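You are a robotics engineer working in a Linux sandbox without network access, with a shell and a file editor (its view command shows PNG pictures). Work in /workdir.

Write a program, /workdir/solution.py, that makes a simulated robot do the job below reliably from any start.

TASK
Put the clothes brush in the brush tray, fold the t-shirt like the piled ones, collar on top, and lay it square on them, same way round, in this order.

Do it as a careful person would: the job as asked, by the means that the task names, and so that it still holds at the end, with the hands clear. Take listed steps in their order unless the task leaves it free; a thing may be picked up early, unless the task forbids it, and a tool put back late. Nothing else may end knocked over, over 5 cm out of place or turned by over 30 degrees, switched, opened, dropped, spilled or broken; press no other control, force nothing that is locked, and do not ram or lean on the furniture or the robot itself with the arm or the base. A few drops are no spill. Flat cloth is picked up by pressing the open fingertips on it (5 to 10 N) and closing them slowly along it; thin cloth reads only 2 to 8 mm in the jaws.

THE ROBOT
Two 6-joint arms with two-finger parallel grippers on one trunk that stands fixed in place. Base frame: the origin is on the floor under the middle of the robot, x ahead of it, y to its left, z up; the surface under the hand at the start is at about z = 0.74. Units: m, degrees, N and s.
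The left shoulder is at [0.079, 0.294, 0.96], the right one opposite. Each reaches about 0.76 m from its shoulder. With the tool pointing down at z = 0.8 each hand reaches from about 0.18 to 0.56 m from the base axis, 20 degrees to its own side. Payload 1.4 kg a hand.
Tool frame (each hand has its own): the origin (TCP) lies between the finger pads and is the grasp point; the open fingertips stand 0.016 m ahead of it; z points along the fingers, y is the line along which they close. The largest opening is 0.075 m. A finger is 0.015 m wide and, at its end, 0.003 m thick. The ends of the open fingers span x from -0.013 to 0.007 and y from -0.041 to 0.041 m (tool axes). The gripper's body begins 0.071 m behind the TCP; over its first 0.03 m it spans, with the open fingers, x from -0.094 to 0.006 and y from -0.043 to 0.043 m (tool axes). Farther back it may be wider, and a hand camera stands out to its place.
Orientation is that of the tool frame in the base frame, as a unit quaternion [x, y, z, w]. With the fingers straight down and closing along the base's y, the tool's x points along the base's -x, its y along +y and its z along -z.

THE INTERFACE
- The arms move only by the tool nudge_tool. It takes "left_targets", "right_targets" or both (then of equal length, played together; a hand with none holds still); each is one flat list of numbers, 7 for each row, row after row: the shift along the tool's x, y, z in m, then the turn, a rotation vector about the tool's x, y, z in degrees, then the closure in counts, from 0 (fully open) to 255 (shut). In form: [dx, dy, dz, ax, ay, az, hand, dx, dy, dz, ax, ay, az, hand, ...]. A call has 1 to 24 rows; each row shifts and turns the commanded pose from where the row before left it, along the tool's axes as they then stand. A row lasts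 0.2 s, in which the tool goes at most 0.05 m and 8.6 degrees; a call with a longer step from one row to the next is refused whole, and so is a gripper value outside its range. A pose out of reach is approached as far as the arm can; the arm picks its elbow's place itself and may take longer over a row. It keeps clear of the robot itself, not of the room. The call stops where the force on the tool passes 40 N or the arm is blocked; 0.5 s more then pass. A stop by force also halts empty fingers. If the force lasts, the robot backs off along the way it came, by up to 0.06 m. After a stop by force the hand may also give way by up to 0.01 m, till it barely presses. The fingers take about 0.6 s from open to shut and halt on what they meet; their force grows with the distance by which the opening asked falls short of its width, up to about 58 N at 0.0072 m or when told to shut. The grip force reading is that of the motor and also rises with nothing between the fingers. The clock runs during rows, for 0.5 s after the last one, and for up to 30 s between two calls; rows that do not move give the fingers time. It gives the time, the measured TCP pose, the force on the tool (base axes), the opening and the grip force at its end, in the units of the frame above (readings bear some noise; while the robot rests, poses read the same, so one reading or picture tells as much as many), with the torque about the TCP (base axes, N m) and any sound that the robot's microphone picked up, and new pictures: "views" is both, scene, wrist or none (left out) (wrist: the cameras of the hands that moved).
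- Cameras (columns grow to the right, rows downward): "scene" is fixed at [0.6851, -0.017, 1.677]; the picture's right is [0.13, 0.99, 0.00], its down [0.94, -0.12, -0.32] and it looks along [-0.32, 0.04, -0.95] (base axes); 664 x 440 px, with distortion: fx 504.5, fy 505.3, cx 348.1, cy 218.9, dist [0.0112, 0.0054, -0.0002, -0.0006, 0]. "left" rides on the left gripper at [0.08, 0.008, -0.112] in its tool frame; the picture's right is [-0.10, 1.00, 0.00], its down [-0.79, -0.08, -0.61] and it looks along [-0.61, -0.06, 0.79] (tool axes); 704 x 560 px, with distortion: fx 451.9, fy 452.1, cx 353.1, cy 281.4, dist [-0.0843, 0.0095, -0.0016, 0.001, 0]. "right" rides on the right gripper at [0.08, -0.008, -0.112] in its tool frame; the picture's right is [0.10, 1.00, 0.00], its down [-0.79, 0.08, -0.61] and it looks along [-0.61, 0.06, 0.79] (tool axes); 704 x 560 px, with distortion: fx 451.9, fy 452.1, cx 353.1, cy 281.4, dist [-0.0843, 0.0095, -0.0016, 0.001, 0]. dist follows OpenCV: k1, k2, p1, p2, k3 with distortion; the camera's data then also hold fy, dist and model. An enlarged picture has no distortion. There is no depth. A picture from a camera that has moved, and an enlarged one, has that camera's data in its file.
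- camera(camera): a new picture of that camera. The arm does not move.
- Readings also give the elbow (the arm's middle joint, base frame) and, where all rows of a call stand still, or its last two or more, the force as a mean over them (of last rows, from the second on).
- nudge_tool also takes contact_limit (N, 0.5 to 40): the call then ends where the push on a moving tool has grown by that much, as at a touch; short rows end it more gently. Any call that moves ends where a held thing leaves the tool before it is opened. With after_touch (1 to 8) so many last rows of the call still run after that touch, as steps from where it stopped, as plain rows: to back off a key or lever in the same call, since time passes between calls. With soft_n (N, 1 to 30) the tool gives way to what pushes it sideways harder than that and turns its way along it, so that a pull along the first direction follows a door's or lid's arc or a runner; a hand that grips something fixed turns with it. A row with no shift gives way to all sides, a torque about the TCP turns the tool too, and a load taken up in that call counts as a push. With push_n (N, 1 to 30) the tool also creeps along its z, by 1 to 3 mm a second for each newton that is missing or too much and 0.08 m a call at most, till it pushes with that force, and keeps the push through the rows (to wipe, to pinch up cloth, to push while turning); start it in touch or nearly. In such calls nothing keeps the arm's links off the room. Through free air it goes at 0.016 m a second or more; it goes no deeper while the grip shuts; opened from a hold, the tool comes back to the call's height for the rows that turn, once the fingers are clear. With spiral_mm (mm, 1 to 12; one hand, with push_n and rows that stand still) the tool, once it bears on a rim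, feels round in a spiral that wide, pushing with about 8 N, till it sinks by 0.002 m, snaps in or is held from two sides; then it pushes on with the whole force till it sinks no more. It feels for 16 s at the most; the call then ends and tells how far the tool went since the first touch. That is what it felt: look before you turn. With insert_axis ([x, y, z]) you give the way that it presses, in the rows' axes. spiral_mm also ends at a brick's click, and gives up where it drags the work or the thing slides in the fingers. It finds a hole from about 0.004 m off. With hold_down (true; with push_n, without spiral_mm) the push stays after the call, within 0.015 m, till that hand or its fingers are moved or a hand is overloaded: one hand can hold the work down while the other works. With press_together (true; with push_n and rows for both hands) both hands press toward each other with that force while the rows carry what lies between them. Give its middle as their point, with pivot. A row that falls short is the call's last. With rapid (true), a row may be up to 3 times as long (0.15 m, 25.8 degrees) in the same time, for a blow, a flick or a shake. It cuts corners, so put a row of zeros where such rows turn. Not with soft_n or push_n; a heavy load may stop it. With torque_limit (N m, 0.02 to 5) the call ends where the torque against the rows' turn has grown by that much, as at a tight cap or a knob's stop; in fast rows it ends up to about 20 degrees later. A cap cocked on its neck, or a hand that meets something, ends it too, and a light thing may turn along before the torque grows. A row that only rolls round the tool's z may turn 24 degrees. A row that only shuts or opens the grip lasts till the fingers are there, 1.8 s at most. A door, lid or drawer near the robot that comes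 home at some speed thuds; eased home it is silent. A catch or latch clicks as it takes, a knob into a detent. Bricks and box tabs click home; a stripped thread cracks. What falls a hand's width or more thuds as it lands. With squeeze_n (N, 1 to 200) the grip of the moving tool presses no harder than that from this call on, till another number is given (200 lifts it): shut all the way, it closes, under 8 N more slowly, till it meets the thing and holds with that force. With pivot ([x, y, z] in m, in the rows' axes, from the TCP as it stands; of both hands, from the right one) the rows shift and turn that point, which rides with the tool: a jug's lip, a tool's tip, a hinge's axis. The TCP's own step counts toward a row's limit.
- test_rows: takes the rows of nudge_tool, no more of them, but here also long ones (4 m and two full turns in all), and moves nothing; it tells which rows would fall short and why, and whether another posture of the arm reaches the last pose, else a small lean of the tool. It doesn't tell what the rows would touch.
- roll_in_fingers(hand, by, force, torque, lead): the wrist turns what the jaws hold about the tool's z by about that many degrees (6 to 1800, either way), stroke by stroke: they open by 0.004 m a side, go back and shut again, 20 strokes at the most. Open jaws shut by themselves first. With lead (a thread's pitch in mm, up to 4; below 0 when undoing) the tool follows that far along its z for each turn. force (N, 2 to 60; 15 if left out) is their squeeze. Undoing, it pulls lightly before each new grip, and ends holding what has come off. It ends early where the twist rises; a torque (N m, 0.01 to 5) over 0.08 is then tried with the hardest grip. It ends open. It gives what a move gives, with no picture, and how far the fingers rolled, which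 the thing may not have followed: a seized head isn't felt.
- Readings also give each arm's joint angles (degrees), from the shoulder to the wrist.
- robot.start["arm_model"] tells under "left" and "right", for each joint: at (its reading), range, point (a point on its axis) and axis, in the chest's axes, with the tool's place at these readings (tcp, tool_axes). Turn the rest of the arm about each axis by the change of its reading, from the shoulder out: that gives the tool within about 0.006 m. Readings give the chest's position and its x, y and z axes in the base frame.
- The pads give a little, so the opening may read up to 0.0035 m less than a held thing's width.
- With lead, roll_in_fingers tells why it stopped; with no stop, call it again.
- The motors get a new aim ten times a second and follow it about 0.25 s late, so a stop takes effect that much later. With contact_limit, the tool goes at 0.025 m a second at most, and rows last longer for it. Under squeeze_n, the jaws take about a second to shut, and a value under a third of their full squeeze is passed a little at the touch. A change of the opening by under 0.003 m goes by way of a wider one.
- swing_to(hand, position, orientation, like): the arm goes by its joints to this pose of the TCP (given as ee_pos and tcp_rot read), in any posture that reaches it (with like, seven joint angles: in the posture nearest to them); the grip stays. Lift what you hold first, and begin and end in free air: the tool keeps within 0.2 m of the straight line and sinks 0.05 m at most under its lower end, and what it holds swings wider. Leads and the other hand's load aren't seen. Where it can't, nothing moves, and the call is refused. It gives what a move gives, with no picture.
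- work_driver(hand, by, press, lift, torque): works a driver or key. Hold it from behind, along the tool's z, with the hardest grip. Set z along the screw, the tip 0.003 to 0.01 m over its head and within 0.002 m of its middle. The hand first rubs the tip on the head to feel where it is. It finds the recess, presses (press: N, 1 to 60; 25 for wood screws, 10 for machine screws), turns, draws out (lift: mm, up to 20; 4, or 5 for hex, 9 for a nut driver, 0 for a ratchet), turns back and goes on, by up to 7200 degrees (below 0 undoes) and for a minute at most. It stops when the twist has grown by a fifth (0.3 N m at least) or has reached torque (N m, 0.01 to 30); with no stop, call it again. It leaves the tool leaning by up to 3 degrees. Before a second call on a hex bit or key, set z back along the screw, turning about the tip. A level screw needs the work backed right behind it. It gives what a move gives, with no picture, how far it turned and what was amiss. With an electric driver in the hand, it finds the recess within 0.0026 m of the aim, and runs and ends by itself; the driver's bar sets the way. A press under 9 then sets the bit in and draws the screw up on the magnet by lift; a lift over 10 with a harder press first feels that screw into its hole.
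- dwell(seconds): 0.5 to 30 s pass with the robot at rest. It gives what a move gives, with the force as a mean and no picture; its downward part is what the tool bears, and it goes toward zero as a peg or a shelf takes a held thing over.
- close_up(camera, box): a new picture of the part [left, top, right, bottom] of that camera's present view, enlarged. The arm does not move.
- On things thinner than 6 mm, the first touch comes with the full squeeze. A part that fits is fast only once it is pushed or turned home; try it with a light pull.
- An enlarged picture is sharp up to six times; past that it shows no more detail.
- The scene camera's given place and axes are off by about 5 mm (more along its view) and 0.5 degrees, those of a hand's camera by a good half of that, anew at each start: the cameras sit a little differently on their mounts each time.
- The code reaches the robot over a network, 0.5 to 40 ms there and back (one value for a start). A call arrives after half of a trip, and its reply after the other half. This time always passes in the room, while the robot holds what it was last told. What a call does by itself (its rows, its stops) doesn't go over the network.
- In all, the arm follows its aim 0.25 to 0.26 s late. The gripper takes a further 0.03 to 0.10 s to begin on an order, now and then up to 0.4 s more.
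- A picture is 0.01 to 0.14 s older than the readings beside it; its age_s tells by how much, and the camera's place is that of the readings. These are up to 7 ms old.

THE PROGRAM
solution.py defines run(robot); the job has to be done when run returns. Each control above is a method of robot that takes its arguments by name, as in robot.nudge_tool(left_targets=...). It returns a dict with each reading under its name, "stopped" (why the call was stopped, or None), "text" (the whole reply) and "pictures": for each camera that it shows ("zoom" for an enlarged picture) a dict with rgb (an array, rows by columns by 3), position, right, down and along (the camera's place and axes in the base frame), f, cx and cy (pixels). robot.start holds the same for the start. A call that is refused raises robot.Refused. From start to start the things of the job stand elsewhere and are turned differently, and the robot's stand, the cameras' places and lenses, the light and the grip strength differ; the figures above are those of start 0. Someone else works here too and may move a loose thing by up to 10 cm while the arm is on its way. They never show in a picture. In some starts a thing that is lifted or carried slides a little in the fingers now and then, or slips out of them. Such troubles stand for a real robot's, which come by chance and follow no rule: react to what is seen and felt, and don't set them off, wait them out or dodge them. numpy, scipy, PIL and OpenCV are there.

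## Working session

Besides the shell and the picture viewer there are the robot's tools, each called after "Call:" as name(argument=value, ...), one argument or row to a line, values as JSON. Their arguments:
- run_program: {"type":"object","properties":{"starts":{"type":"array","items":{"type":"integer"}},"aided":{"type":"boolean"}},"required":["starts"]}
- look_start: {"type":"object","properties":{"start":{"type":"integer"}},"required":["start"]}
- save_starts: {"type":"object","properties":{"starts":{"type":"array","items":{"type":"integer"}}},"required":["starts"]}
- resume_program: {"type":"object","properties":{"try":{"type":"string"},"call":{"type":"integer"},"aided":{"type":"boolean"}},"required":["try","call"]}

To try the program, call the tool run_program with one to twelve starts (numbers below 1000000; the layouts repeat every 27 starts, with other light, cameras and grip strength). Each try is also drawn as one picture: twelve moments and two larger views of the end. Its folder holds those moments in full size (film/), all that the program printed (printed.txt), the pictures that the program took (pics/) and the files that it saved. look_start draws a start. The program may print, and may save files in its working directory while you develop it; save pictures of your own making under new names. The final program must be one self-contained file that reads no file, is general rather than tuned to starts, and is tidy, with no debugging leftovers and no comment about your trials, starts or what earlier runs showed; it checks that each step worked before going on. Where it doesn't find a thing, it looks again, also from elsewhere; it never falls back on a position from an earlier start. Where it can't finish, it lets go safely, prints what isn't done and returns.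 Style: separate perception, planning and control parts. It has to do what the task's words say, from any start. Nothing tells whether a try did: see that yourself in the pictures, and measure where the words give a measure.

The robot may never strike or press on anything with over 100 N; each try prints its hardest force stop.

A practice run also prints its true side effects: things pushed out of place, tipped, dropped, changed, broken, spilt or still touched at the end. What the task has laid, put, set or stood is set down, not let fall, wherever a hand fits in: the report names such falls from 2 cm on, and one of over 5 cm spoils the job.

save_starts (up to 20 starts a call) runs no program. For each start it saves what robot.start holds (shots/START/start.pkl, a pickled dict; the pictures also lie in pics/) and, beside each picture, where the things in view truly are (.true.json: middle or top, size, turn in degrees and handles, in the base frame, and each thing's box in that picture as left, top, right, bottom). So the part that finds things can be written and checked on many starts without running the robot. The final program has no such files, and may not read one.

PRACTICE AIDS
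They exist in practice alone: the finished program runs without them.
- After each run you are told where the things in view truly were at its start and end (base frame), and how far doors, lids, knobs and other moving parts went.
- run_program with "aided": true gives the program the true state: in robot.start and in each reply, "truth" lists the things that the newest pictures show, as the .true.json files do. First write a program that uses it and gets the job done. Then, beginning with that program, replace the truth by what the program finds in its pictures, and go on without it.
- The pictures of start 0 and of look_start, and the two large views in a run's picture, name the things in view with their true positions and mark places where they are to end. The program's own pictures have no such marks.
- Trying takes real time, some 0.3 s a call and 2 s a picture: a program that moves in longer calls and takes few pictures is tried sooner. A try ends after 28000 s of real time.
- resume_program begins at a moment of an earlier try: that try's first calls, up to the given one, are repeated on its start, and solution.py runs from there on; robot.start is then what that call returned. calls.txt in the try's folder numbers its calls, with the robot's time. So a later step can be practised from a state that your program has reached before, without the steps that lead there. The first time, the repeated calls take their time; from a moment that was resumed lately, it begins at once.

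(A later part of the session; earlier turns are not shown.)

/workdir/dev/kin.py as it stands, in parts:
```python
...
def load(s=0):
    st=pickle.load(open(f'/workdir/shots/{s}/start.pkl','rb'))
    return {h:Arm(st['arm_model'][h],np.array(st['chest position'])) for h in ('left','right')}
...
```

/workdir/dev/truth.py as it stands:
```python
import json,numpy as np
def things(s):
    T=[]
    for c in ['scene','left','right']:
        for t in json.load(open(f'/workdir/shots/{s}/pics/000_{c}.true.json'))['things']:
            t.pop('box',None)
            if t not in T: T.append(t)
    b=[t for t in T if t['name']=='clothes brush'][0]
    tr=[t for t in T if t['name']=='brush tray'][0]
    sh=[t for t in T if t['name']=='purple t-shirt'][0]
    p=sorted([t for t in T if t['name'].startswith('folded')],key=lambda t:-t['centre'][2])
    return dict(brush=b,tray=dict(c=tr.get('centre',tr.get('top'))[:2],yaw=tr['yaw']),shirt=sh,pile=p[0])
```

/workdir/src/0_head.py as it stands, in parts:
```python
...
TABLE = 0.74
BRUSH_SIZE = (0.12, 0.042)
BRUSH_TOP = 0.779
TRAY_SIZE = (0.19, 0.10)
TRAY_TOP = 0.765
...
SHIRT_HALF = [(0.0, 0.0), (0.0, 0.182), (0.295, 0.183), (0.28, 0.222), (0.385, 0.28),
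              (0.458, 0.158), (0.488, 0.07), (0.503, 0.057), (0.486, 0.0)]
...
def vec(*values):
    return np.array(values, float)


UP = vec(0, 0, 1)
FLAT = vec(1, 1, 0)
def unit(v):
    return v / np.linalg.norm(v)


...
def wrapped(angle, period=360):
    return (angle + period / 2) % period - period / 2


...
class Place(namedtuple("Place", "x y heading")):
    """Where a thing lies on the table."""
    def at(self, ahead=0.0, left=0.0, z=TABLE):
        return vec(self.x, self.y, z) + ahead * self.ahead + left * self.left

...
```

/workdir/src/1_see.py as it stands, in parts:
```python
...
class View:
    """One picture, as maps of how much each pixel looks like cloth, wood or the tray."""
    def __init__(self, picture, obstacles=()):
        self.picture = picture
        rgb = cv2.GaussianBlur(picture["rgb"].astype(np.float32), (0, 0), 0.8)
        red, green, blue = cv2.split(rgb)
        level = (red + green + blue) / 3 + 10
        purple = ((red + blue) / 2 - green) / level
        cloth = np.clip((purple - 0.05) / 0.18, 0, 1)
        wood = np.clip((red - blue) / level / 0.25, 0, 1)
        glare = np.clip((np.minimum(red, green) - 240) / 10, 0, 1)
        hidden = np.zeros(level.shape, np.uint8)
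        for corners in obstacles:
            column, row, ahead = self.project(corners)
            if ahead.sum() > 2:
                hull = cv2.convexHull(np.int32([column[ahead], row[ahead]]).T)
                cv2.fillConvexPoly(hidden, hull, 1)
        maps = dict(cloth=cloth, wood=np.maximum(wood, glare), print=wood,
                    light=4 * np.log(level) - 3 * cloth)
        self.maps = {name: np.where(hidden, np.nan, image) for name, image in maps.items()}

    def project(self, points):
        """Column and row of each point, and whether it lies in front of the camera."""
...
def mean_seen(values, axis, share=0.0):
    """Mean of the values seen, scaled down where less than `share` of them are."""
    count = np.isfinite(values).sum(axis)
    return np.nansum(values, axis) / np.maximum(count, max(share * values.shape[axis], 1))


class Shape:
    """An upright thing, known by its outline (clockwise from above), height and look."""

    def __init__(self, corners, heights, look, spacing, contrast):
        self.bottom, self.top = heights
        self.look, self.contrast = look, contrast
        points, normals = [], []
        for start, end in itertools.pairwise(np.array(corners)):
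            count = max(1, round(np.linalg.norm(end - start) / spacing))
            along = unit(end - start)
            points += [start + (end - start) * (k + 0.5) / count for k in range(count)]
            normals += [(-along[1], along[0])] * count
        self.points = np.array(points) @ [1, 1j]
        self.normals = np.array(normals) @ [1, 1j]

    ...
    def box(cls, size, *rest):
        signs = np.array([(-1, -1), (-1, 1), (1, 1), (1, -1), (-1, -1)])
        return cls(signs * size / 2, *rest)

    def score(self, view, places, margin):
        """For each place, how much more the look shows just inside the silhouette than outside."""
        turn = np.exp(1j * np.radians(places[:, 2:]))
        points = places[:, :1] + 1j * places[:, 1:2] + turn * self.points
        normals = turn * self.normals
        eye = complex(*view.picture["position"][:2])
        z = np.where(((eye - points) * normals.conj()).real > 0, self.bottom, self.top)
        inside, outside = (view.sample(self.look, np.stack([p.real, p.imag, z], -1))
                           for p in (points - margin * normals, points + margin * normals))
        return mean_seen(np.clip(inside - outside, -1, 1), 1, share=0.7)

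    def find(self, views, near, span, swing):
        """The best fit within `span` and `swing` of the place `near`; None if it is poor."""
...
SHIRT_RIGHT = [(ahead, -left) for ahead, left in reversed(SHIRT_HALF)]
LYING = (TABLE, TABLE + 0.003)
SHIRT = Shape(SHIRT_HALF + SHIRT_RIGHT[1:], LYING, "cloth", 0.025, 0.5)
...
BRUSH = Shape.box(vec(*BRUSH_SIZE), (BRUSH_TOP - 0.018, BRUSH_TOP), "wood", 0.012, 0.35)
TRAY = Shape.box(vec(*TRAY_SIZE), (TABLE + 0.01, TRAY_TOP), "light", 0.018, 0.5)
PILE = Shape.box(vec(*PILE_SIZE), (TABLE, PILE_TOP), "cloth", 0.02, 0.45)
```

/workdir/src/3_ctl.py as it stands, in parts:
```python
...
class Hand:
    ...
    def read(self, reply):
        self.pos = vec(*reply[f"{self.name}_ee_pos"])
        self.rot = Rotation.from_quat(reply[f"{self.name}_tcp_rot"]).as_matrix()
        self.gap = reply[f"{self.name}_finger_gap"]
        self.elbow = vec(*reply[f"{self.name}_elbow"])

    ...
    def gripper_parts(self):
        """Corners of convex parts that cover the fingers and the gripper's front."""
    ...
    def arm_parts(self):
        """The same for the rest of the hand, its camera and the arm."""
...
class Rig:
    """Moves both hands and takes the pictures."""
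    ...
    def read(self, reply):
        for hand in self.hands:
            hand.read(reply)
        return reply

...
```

View /tmp/m.png

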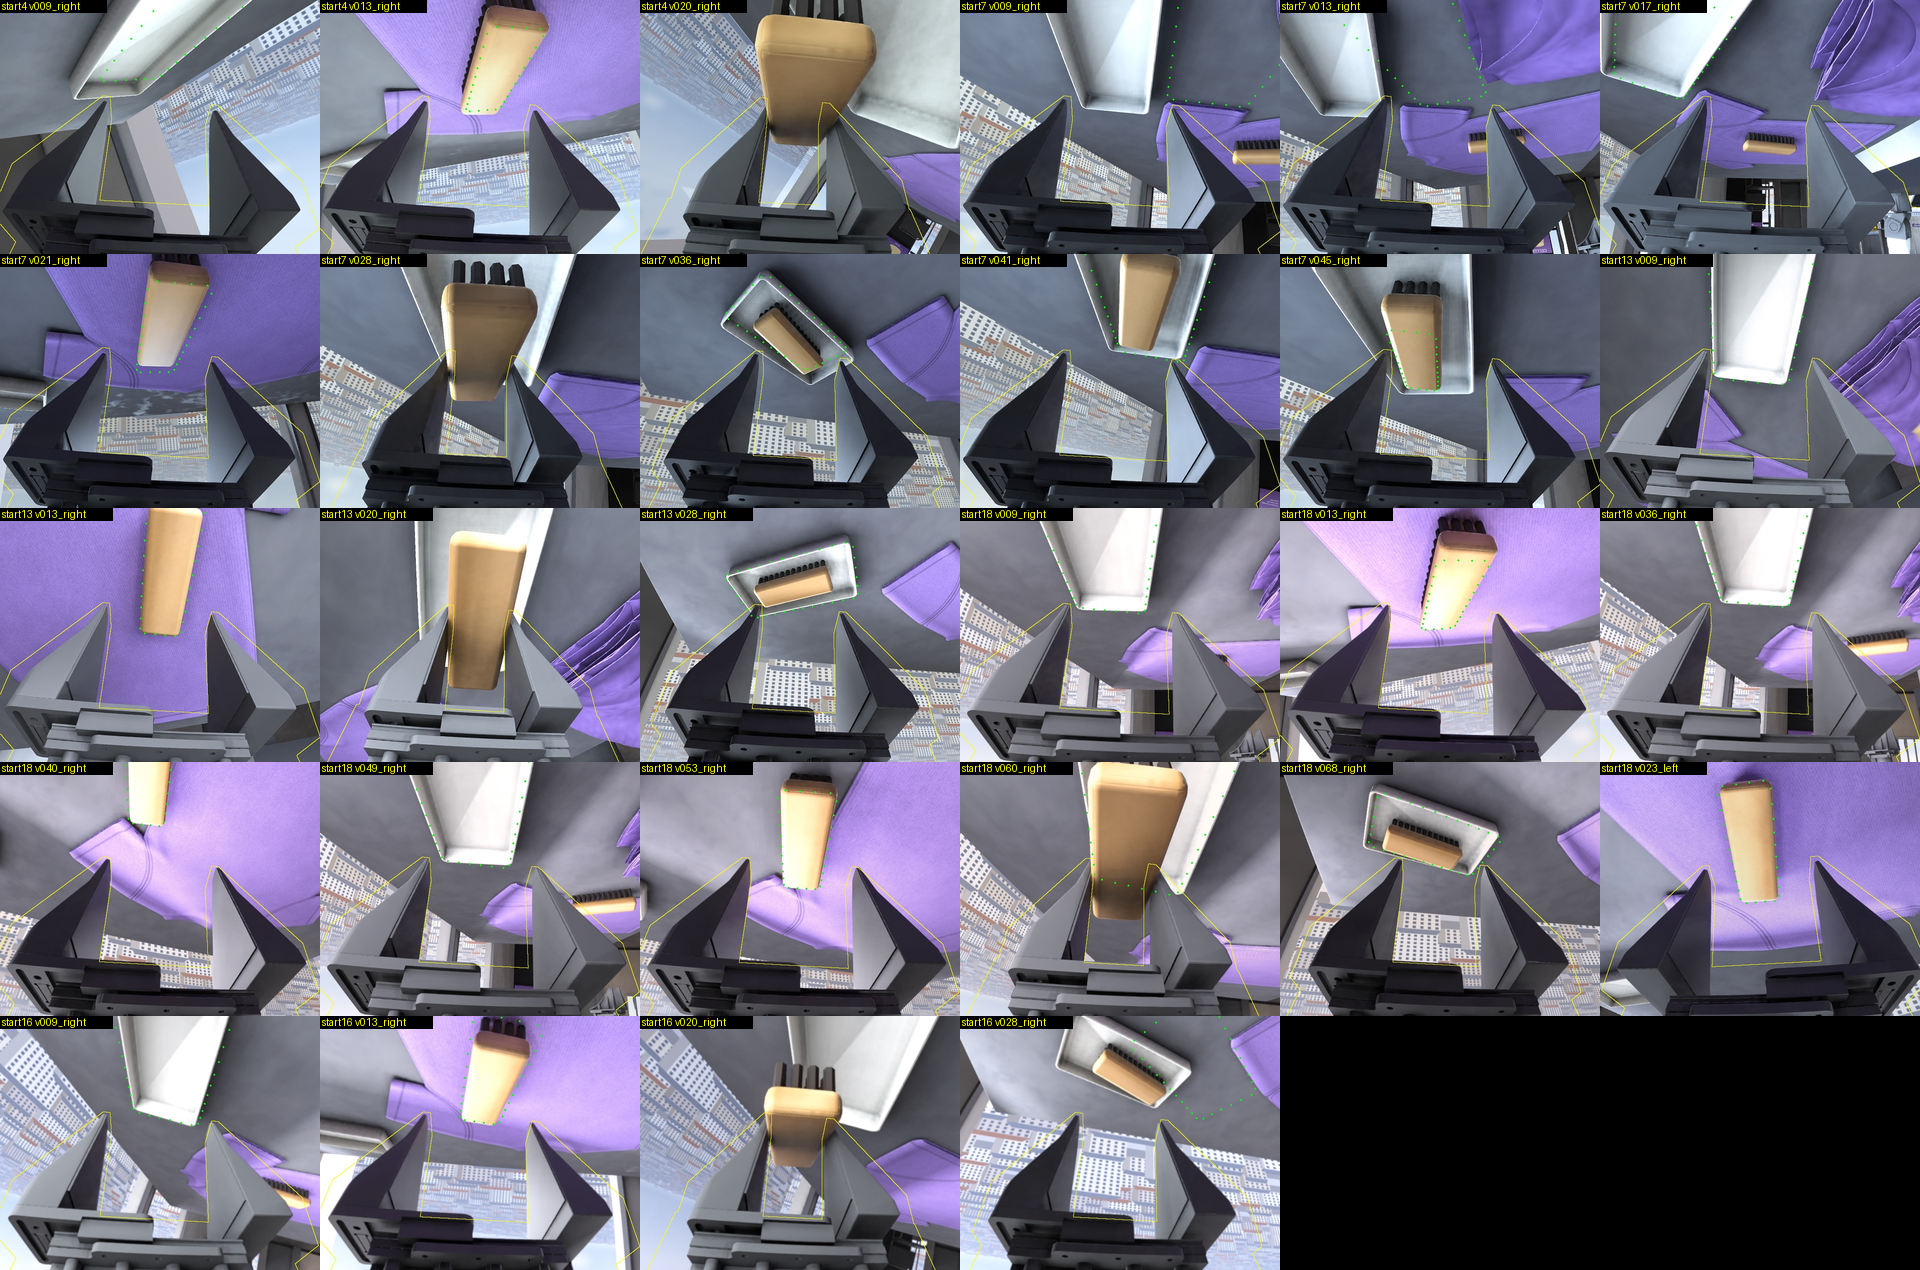

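```bash
cd /workdir; grep -A1 "^\[1[4-9]\]\|^\[4[0-6]\]" runs/023_start18/printed.txt | cut -c1-420; grep -B1 -A1 "stops so far: 1" runs/023_start18/printed.txt | head -5 | cut -c1-400; sed -n 17,22p runs/023_start18/calls.txt
```

```text
[14] nudge <move<pick_brush<brush_to_tray t=11.1 real=47 
       r [0.501 0.163 0.809] e[ 6 10 26] a5 F[-4  0 14] gap 0.0639 right hand out of reach, approached as far as the arm can: row 5 (row 5: the arm is stretched; short by 0.006 m and 0.0 degrees)
[15] nudge <move<set_gap<pick_brush t=15.6 real=140 
       r [0.5   0.158 0.799] e[ -2  -5 -10] a2 F[-1  0  5] gap 0.0
[16] nudge <move<set_gap<pick_brush t=17.4 real=154 
       r [0.501 0.16  0.801] e[ 0 -4 -8] a1 F[-1  1 -1] gap 0.0605 right hand out of reach, approached as far as the arm can: row 1 (row 1: the arm is stretched; short by 0.0 m and 3.0 degrees)
[17] nudge <move<rise<stow_brush t=18.3 real=155 
       r [0.498 0.161 0.868] e[ -3   1 -12] a2 F[-4 -3 -4] gap 0.0605
[18] swing <fly<park<stow_brush t=20.2 real=158 
       r [ 0.448 -0.655  0.917] e[ 208 -115  -33] a8 F[-3 -2  0] gap 0.0605
[19] cam scene <_newlook<locate
        TRUE clothes brush {'centre': [0.494, 0.172, 0.761], 'yaw': -27.0, 'tilt': 0}
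--
[40] cam right <_newlook<sight
     find ['BRUSH'] (0.417 0.047 17.8) -> (0.423 0.047 20.2) [0.82]
[41] nudge <move<pick_brush<brush_to_tray t=44.8 real=243 stopped in row 7 (right hand): the arm was blocked; the commanded pose is now the measured one
       r [0.431 0.069 0.899] e[ 32  45 191] a3 F[0 0 0] gap 0.0661 stops so far: 1 stopped in row 7 (right hand): the arm was blocked; the commanded pose is now the measured one
[42] nudge <move<set_gap<pick_brush t=49.9 real=250 
       r [0.431 0.07  0.899] e[0 0 0] a0 F[0 0 0] gap 0.0 stops so far: 1
[43] nudge <move<set_gap<pick_brush t=51.1 real=252 
       r [0.431 0.07  0.899] e[0 0 0] a0 F[3 2 2] gap 0.0599 stops so far: 1
[44] swing <fly<park<stow_brush t=52.9 real=255 
       r [ 0.235 -0.536  0.947] e[-5  4 -3] a2 F[ 1 -1 -1] gap 0.0599 stops so far: 1
[45] cam scene <_newlook<locate
     find ['TRAY'] (0.625 -0.237 79.7) -> (0.625 -0.237 79.0) [0.51]
[46] cam scene <_newlook<locate
     find ['BRUSH'] (0.520 -0.060 0.0) -> (0.417 0.047 17.8) [0.84]
[41] nudge <move<pick_brush<brush_to_tray t=44.8 real=243 stopped in row 7 (right hand): the arm was blocked; the commanded pose is now the measured one
       r [0.431 0.069 0.899] e[ 32  45 191] a3 F[0 0 0] gap 0.0661 stops so far: 1 stopped in row 7 (right hand): the arm was blocked; the commanded pose is now the measured one
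[42] nudge <move<set_gap<pick_brush t=49.9 real=250 
       r [0.431 0.07  0.899] e[0 0 0] a0 F[0 0 0] gap 0.0 stops so far: 1
[43] nudge <move<set_gap<pick_brush t=51.1 real=252 
17 18.3 s nudge_tool
18 20.2 s swing_to
19 20.2 s camera
20 20.3 s camera
21 22.0 s swing_to
22 22.9 s nudge_tool
```

View /workdir/runs/023_start18/film.png

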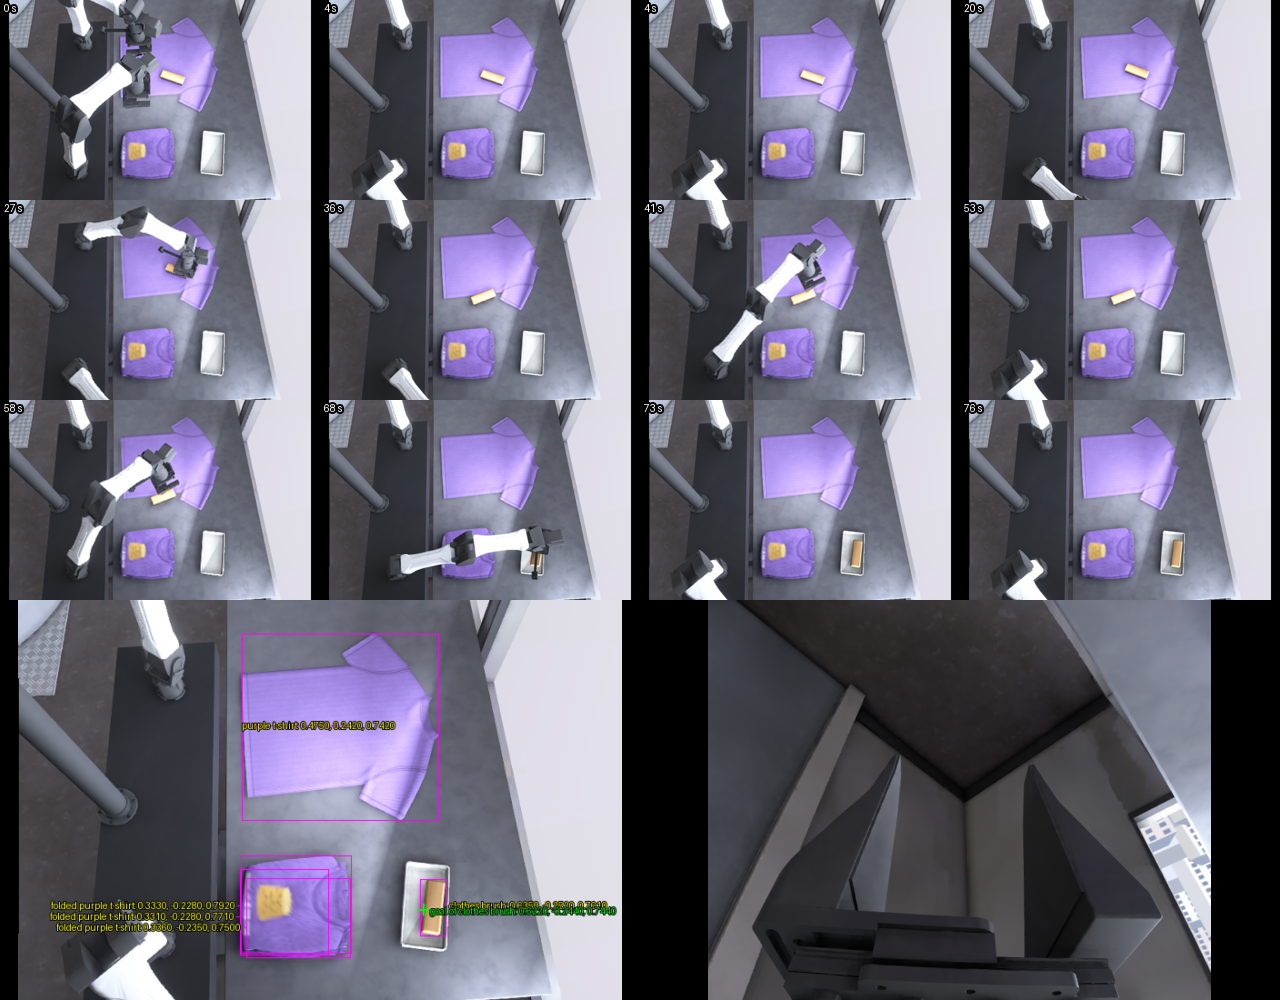

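```bash
cd /workdir/src; python3 - <<'E'
s=open('1_see.py').read()
s=s.replace('''                    light=2 * np.log(level) - 2 * cloth)''','XX').replace('''light=4 * np.log(level) - 3 * cloth)''','''light=np.where(cloth > 0.6, np.nan, 4 * np.log(level)))''')
s=s.replace('''        inside, outside = (view.sample(self.look, np.stack([p.real, p.imag, z], -1))
                           for p in (points - margin * normals, points + margin * normals))
        return mean_seen(np.clip(inside - outside, -1, 1), 1, share=0.7)
''','''
        def sample(offset):
            spots = points + offset * normals
            return view.sample(self.look, np.stack([spots.real, spots.imag, z], -1))

        inside = np.fmax.reduce([sample(-share * margin) for share in self.depths])
        return mean_seen(np.clip(inside - sample(margin), -1, 1), 1, share=0.7)
''')
s=s.replace('''spacing, contrast):
        self.bottom''','''spacing, contrast, depths=(1,)):
        self.depths = depths
        self.bottom''')
s=s.replace('''"light", 0.018, 0.5)''','''"light", 0.018, 0.6, (0.2, 0.6, 1, 2))''')
open('1_see.py','w').write(s)
E
cat > /workdir/dev/off.py <<'E'
import sys,time,pickle,glob,os; sys.path.insert(0,'/workdir/dev')
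exec(''.join(open(f).read() for f in sorted(glob.glob('/workdir/src/[0-9]_*.py'))))
from truth import things
np.set_printoptions(precision=3,suppress=True,linewidth=200,legacy='1.25')
Place.__repr__=lambda s:'(%.3f %.3f %.1f)'%tuple(s)
def loadview(f):
    d=pickle.load(open(f,'rb')); v=View(d['picture']); sh=v.maps['cloth'].shape
    hid=np.unpackbits(d['hidden'])[:sh[0]*sh[1]].reshape(sh).astype(bool)
    for m in v.maps.values(): m[hid]=np.nan
    v.d=d; v.start=int(f.split('_start')[1].split('/')[0]); v.name=f.split('runs/')[1][:-4]
    t=things(v.start%27); oc=np.array(t['shirt']['own_corners'])
    v.true=dict(SHIRT=Place(*(oc[0]+oc[1])[:2]/2,0),BRUSH=Place(*t['brush']['centre'][:2],t['brush']['yaw']),TRAY=Place(*t['tray']['c'],t['tray']['yaw']),PILE=Place(*t['pile']['centre'][:2],t['pile']['yaw']+90))
    for o in d['truth'] or []:
        if o['name']=='clothes brush': v.true['BRUSH']=Place(*o['centre'][:2],o['yaw']); v.bz=o['centre'][2]
        if o['name']=='brush tray': v.true['TRAY']=Place(*o.get('centre',o.get('top'))[:2],o['yaw'])
    return v
def startview(s):
    st=pickle.load(open(f'/workdir/shots/{s}/start.pkl','rb'))
    class R: start=st
    rig=Rig(R); v=View(st['pictures']['scene'],[p for h in rig.hands for p in h.gripper_parts()+h.arm_parts()])
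    t=things(s); oc=np.array(t['shirt']['own_corners']); v.name='shot%d'%s
    v.true=dict(SHIRT=Place(*(oc[0]+oc[1])[:2]/2,0),BRUSH=Place(*t['brush']['centre'][:2],t['brush']['yaw']),TRAY=Place(*t['tray']['c'],t['tray']['yaw']),PILE=Place(*t['pile']['centre'][:2],t['pile']['yaw']+90))
    return v
def err(p,t,per=180): return '%4.0f %4.0f %4.0f'%((p.x-t.x)*1e3,(p.y-t.y)*1e3,wrapped(p.heading-t.heading,per))
E
cat > /tmp/t3.py <<'E'
exec(open('/workdir/dev/off.py').read())
TRAY.contrast=-1
V=[startview(s) for s in range(40)]+[loadview(f) for f in sorted(glob.glob('/workdir/runs/023*/v*scene.pkl'))]
out=[]
for v in V:
    p=TRAY.find([v],Place(.62,-.22,90),.2,90); q=TRAY.score(v,np.array([p]),0.007)[0]
    # best false
    t=v.true['TRAY']; 
    for m in v.maps.values():
        c,r,a=v.project(np.array([t.at(x,y,z) for x in(-.11,.11) for y in (-.06,.06) for z in(.74,.77)])); mk=np.zeros(m.shape,'u1'); cv2.fillConvexPoly(mk,cv2.convexHull(np.int32([c,r]).T),1); m[mk>0]=np.nan
    p2=TRAY.find([v],Place(.62,-.22,90),.2,90); q2=TRAY.score(v,np.array([p2]),0.007)[0]
    out.append('%-22s %s q%.2f f%.2f'%(v.name[-21:],err(p,t),q,q2))
for i in range(0,len(out),3): print(' | '.join(out[i:i+3]))
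E
python3 /tmp/t3.py
```

```text
shot0                     1    2    0 q1.00 f0.46 | shot1                     4   -6   -1 q1.00 f0.47 | shot2                     4   -4    1 q1.00 f0.35
shot3                     3    8   -0 q1.00 f0.41 | shot4                    17   -6   -0 q1.00 f0.50 | shot5                     7   -1    1 q1.00 f0.11
shot6                    12   -2    1 q1.00 f0.36 | shot7                     5    6    1 q0.99 f0.51 | shot8                     4   -8    1 q1.00 f0.40
shot9                     3   -4   -1 q1.00 f0.57 | shot10                    0   -6    1 q1.00 f0.28 | shot11                    1    3    1 q1.00 f0.50
shot12                    0   -5    0 q1.00 f0.40 | shot13                   -6   -4    1 q0.71 f0.26 | shot14                   -0   -4   -0 q1.00 f0.49
shot15                   -6    6   -0 q1.00 f0.25 | shot16                    1  -12    1 q0.99 f0.04 | shot17                   -5   -2    1 q1.00 f0.05
shot18                    4    6    1 q1.00 f0.57 | shot19                   -2   -5    0 q1.00 f0.34 | shot20                   -1   -3   -0 q0.98 f0.43
shot21                   -2   -5   -1 q0.92 f0.49 | shot22                   -8    3    1 q0.99 f0.41 | shot23                  -11   -6    1 q1.00 f0.34
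shot24                   -6   -3   -0 q1.00 f0.52 | shot25                    9   -2   -0 q1.00 f0.32 | shot26                    6    9    1 q1.00 f0.53
shot27                    5   -9   -1 q1.00 f0.13 | shot28                   13   -9    0 q0.99 f0.34 | shot29                   -8    5    0 q1.00 f0.42
shot30                    3   -9    1 q1.00 f0.43 | shot31                    2   -8    0 q1.00 f0.27 | shot32                    7   -1   -0 q1.00 f0.40
shot33                   -3   -3    0 q1.00 f0.29 | shot34                   -0    1   -0 q1.00 f0.00 | shot35                   13   -7    2 q1.00 f0.44
shot36                   11    7    1 q1.00 f0.20 | shot37                    7   -7    1 q1.00 f0.26 | shot38                    0   -1    1 q1.00 f0.40
shot39                   56   -2  -13 q0.51 f0.51 | 23_start13/v003_scene    -5   -4    0 q1.00 f0.38 | 23_start13/v004_scene    -5   -4    0 q1.00 f0.34
23_start13/v005_scene    -5   -4    0 q1.00 f0.39 | 23_start13/v006_scene    -5   -4    0 q1.00 f0.39 | 23_start13/v017_scene    -2   -2    1 q0.84 f0.15
23_start13/v019_scene     1    5    4 q0.50 f0.32 | 23_start13/v026_scene    -6   -3    0 q0.97 f0.22 | 23_start13/v030_scene    -6   -3    0 q0.97 f0.22
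23_start16/v003_scene     3  -12    0 q0.98 f0.40 | 23_start16/v004_scene     3  -12    0 q0.98 f0.35 | 23_start16/v005_scene     3  -12    0 q0.98 f0.34
23_start16/v006_scene     3  -12    0 q0.98 f0.34 | 23_start16/v017_scene    -1  -13    1 q0.69 f0.22 | 23_start16/v019_scene    -1   -5    4 q0.79 f0.44
23_start16/v026_scene     1  -10    1 q1.00 f0.34 | 23_start16/v030_scene     1  -10    1 q1.00 f0.34 | 23_start16/v041_scene  -203  156   -7 q0.45 f0.45
23_start16/v043_scene  -199  154   -8 q0.41 f0.41 | 23_start16/v050_scene     4  -11   -1 q0.97 f0.39 | 23_start16/v051_scene     4  -11   -1 q0.97 f0.34
23_start16/v062_scene  -215  201    2 q0.43 f0.43 | 23_start16/v064_scene  -230  246   -4 q0.44 f0.44 | 23_start16/v071_scene     6    3   -2 q0.74 f0.42
23_start16/v075_scene     8    2   -2 q0.73 f0.34 | 23_start16/v090_scene  -236  253   -1 q0.47 f0.47 | 23_start16/v092_scene     2   -3   -4 q0.71 f0.37
23_start16/v099_scene    -1  -10   -1 q0.86 f0.33 | 23_start16/v109_scene    -1  -10   -1 q0.86 f0.39 | 23_start16/v111_scene    -1  -10   -1 q0.86 f0.33
23_start16/v115_scene    -1  -10   -1 q0.86 f0.35 | 23_start18/v003_scene     4    6    1 q1.00 f0.56 | 23_start18/v004_scene     4    6    1 q1.00 f0.58
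23_start18/v005_scene     4    6    1 q1.00 f0.59 | 23_start18/v006_scene     4    6    1 q1.00 f0.58 | 23_start18/v019_scene     4    6    1 q1.00 f0.59
23_start18/v020_scene     5    7    0 q1.00 f0.59 | 23_start18/v032_scene     5    7    0 q1.00 f0.60 | 23_start18/v033_scene     5    7    0 q1.00 f0.60
23_start18/v045_scene     4    6    1 q1.00 f0.60 | 23_start18/v046_scene     4    6    1 q1.00 f0.59 | 23_start18/v057_scene     4    6    1 q1.00 f0.14
23_start18/v059_scene   108 -146  -83 q0.16 f0.36 | 23_start18/v066_scene     2    7    0 q1.00 f0.56 | 23_start18/v070_scene     2    7    0 q1.00 f0.56
23_start21/v003_scene    -4   -7    2 q1.00 f0.43 | 23_start21/v004_scene    -5   -7    1 q1.00 f0.48 | 23_start21/v005_scene    -4   -7    2 q1.00 f0.48
23_start21/v006_scene    -4   -7    2 q1.00 f0.42 | 23_start21/v017_scene    -1   -1   -1 q0.84 f0.38 | 23_start21/v019_scene    -5   -7    1 q1.00 f0.46
23_start21/v026_scene    -5   -7    1 q1.00 f0.51 | 023_start4/v003_scene    17   -6    0 q1.00 f0.46 | 023_start4/v004_scene    17   -6    0 q1.00 f0.50
023_start4/v005_scene    17   -6    0 q1.00 f0.50 | 023_start4/v006_scene    17   -6    0 q1.00 f0.50 | 023_start4/v017_scene    19   -8    2 q1.00 f0.50
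023_start4/v019_scene    14    2   -2 q0.55 f0.35 | 023_start4/v026_scene    17   -5    0 q1.00 f0.33 | 023_start4/v027_scene    17   -5    0 q1.00 f0.33
023_start7/v003_scene     7    6    1 q0.99 f0.51 | 023_start7/v004_scene     7    6    1 q0.99 f0.51 | 023_start7/v005_scene     7    6    1 q0.99 f0.51
023_start7/v006_scene     7    6    1 q0.99 f0.54 | 023_start7/v025_scene  -219  142  -50 q0.33 f0.33 | 023_start7/v027_scene     9    9    1 q0.88 f0.52
023_start7/v034_scene     4    7    2 q0.99 f0.50 | 023_start7/v038_scene     5    7   -0 q0.98 f0.51 | 023_start7/v048_scene     5    7   -0 q0.98 f0.52
023_start7/v049_scene     5    7   -0 q0.98 f0.51
```

```bash
cd /workdir; sed -i 's/"light", 0.018, 0.6, /"light", 0.018, 0.72, /' src/1_see.py; cat > /tmp/t4.py <<'E'
exec(open('/workdir/dev/off.py').read())
from scipy.optimize import minimize
rng=np.random.default_rng(0)
D=dict(SHIRT=Shape(SHIRT_HALF + SHIRT_RIGHT[1:], LYING, "cloth", 0.008, 0.5),BRUSH=Shape.box(vec(*BRUSH_SIZE), (BRUSH_TOP - 0.018, BRUSH_TOP), "wood", 0.006, 0.35),TRAY=Shape.box(vec(*TRAY_SIZE), (TABLE + 0.01, TRAY_TOP), "light", 0.006, 0.6, (0.2, 0.6, 1)))
ims=[]
for f in sorted(glob.glob('/workdir/runs/023*/v*t.pkl')):
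    v=loadview(f); n='left' if 'left' in f else 'right'; pos,R,gap=v.d['hands'][n]
    if gap<0.05 or (v.start==18 and int(v.name[-9:-6].strip('v/_') or 0)>13 and n=='right') or v.start==21 and 'v009' in f: continue
    base=dict(v.picture)
    def setp(x):
        Q=Rotation.from_rotvec(x[3:]*300,degrees=True).as_matrix()
        v.picture=dict(base,position=pos+x[:3]+Q@(base['position']-pos),right=Q@base['right'],down=Q@base['down'],along=Q@base['along'])
    def sc(x,m):
        setp(x); return sum(len(s.points)*s.score(v,np.array([v.true[k]]),m)[0] for k,s in D.items())-3e3*x@x
    mean=np.zeros(6); sd=np.full(6,0.012)
    for m in (0.014,0.012,0.01,0.008,0.007,0.006,0.005,0.004,0.003,0.003,0.002,0.002,0.002):
        X=mean+rng.normal(size=(300,6))@(np.diag(sd) if sd.ndim==1 else sd); S=np.array([sc(x,m) for x in X]); E=X[np.argsort(-S)[:30]]
        mean=E.mean(0); sd=np.linalg.cholesky(np.cov(E.T)*1.5+1e-8*np.eye(6)).T
    base_=vec(0.06,0.3 if n=='left' else -0.3,0); o=unit((pos-base_)*FLAT); a=np.cross(UP,o); B=np.array([o,a,UP])
    print('%-24s r%.2f z%.2f'%(v.name,np.linalg.norm((pos-base_)[:2]),pos[2]),'dpos(out,across,up)',np.round(B@mean[:3]*1000),'drot',np.round(B@mean[3:]*300,1),'tool',np.round(R.T@mean[3:]*300,1))
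    setp(mean); im=base['rgb'].copy()
    for k,s in D.items():
        c,r,ah=v.project(np.array([v.true[k].at(q.real,q.imag,s.top) for q in s.points]))
        for x,y,z in zip(c,r,ah):
            if z: cv2.circle(im,(int(x),int(y)),2,(0,255,0),-1)
    ims.append(cv2.resize(im[:400],(384,218),interpolation=cv2.INTER_AREA))
while len(ims)%5: ims.append(ims[0]*0)
cv2.imwrite('/tmp/m.png',np.vstack([np.hstack(ims[i:i+5]) for i in range(0,len(ims),5)])[...,::-1])
E
python3 /tmp/t4.py
```

```text
023_start13/v009_right   r0.52 z0.87 dpos(out,across,up) [-3. -0.  9.] drot [-1.4 -2.2 -0.8] tool [1.4 2.3 0.8]
023_start13/v013_right   r0.53 z0.84 dpos(out,across,up) [  2. -14.   9.] drot [ 7.7 -2.   0.4] tool [ 5.1 -6.2 -0.3]
023_start13/v028_right   r0.42 z0.93 dpos(out,across,up) [-4.  3.  5.] drot [-0.3 -1.   0.7] tool [ 0.1 -1.  -0.8]
023_start16/v009_right   r0.56 z0.87 dpos(out,across,up) [-2.  9.  4.] drot [-3.3 -3.1  3.5] tool [ 1.6  1.2 -5.4]
023_start16/v013_right   r0.51 z0.83 dpos(out,across,up) [3. 8. 7.] drot [-2.5  0.2  4.5] tool [-0.7 -2.  -4.7]
023_start16/v028_right   r0.51 z0.93 dpos(out,across,up) [ 2.  1. 19.] drot [-1.5 -5.   4.3] tool [ 0.3 -4.9 -4.6]
023_start16/v033_right   r0.53 z0.86 dpos(out,across,up) [-1.  6.  3.] drot [-3.5 -3.8  3.3] tool [ 2.8 -0.6 -5.4]
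023_start16/v037_right   r0.58 z0.83 dpos(out,across,up) [-8.  0. 11.] drot [-4.2 -1.9  1.9] tool [ 2.3  1.9 -4. ]
023_start16/v054_right   r0.57 z0.87 dpos(out,across,up) [-3.  7.  4.] drot [-3.6 -3.9  2.9] tool [ 2.7  1.  -5.4]
023_start16/v058_right   r0.56 z0.83 dpos(out,across,up) [-2.  6.  4.] drot [-3.5 -3.6  3.7] tool [ 2.5  0.3 -5.7]
023_start16/v073_right   r0.51 z0.93 dpos(out,across,up) [ 7. -5. 24.] drot [-0.4 -5.7  5. ] tool [-0.9 -5.7 -5. ]
023_start16/v078_right   r0.61 z0.86 dpos(out,across,up) [-9.  4. 11.] drot [-4.7 -2.4  1.1] tool [ 2.5  2.  -4.3]
023_start16/v082_right   r0.59 z0.86 dpos(out,across,up) [-5. -1.  6.] drot [-3.4 -2.9  2.3] tool [ 2.   0.5 -4.7]
023_start16/v086_right   r0.58 z0.83 dpos(out,across,up) [-5.  4. 12.] drot [-3.5 -3.9  3.4] tool [ 2.7  0.4 -5.6]
023_start16/v101_right   r0.57 z0.93 dpos(out,across,up) [ -1. -24.  41.] drot [ 0.7 -2.3  5.8] tool [-3.4 -2.3 -4.7]
023_start16/v104_right   r0.66 z0.92 dpos(out,across,up) [-13.  -7. -25.] drot [-8.2  6.7  0.9] tool [ 4.6  6.8 -6.8]
023_start16/v107_right   r0.47 z0.93 dpos(out,across,up) [-0.  6. 11.] drot [-2.8 -1.1  3.6] tool [ 1.7 -1.1 -4.2]
023_start16/v113_right   r0.44 z0.93 dpos(out,across,up) [-4. -3.  4.] drot [-1.8 -2.2  4.8] tool [ 0.5 -2.2 -5.2]
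023_start18/v009_right   r0.54 z0.86 dpos(out,across,up) [-5.  4. -3.] drot [ 1.4  4.1 -2.4] tool [-2.6  0.1  4.2]
023_start18/v013_right   r0.58 z0.83 dpos(out,across,up) [-9. -5. -3.] drot [ 2.4  2.6 -2.1] tool [2.5 2.8 1.7]
023_start18/v023_left    r0.45 z0.84 dpos(out,across,up) [ 1. -2.  8.] drot [ 0.6  2.3 -1.5] tool [-0.1  2.4  1.5]
023_start21/v013_right   r0.58 z0.83 dpos(out,across,up) [-10.   6.  -2.] drot [-1.2  2.   4.5] tool [-0.1  1.  -5. ]
023_start21/v028_right   r0.25 z0.93 dpos(out,across,up) [-7.  8. 19.] drot [-2.   1.7  1.8] tool [ 1.5  1.8 -2.2]
023_start21/v031_right   r0.35 z0.93 dpos(out,across,up) [ 8. -1.  4.] drot [0.3 2.7 3.5] tool [-1.2  2.8 -3.2]
023_start4/v009_right    r0.62 z0.85 dpos(out,across,up) [-23.  15.  -1.] drot [1.  1.3 2.9] tool [-0.9  2.7 -1.9]
023_start4/v013_right    r0.58 z0.83 dpos(out,across,up) [-3. -5. -8.] drot [0.7 3.3 1.1] tool [ 1.8  2.5 -1.7]
023_start7/v009_right    r0.56 z0.86 dpos(out,across,up) [-4.  1. -8.] drot [ 0.   4.4 -0.9] tool [-2.5  3.3  1.9]
023_start7/v013_right    r0.48 z0.86 dpos(out,across,up) [-5.  2. -4.] drot [-0.2  4.6 -1. ] tool [-2.7  2.9  2.6]
023_start7/v017_right    r0.52 z0.87 dpos(out,across,up) [-11.   2. -11.] drot [-0.6  4.9 -1. ] tool [-3.6  1.3  3.2]
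023_start7/v021_right    r0.58 z0.82 dpos(out,across,up) [ 2. -5.  9.] drot [-0.6  1.6  0.8] tool [ 1.1  0.7 -1.4]
023_start7/v036_right    r0.52 z0.93 dpos(out,across,up) [-18.   1. -19.] drot [-0.3  5.9 -1.3] tool [0.7 5.9 1.1]
023_start7/v041_right    r0.59 z0.86 dpos(out,across,up) [-7. -0. -5.] drot [-0.6  5.4 -1.7] tool [-1.9  4.7  2.5]
023_start7/v045_right    r0.57 z0.82 dpos(out,across,up) [-12.  -4.  -6.] drot [-0.3  5.2 -1.6] tool [-2.1  4.4  2.5]
```

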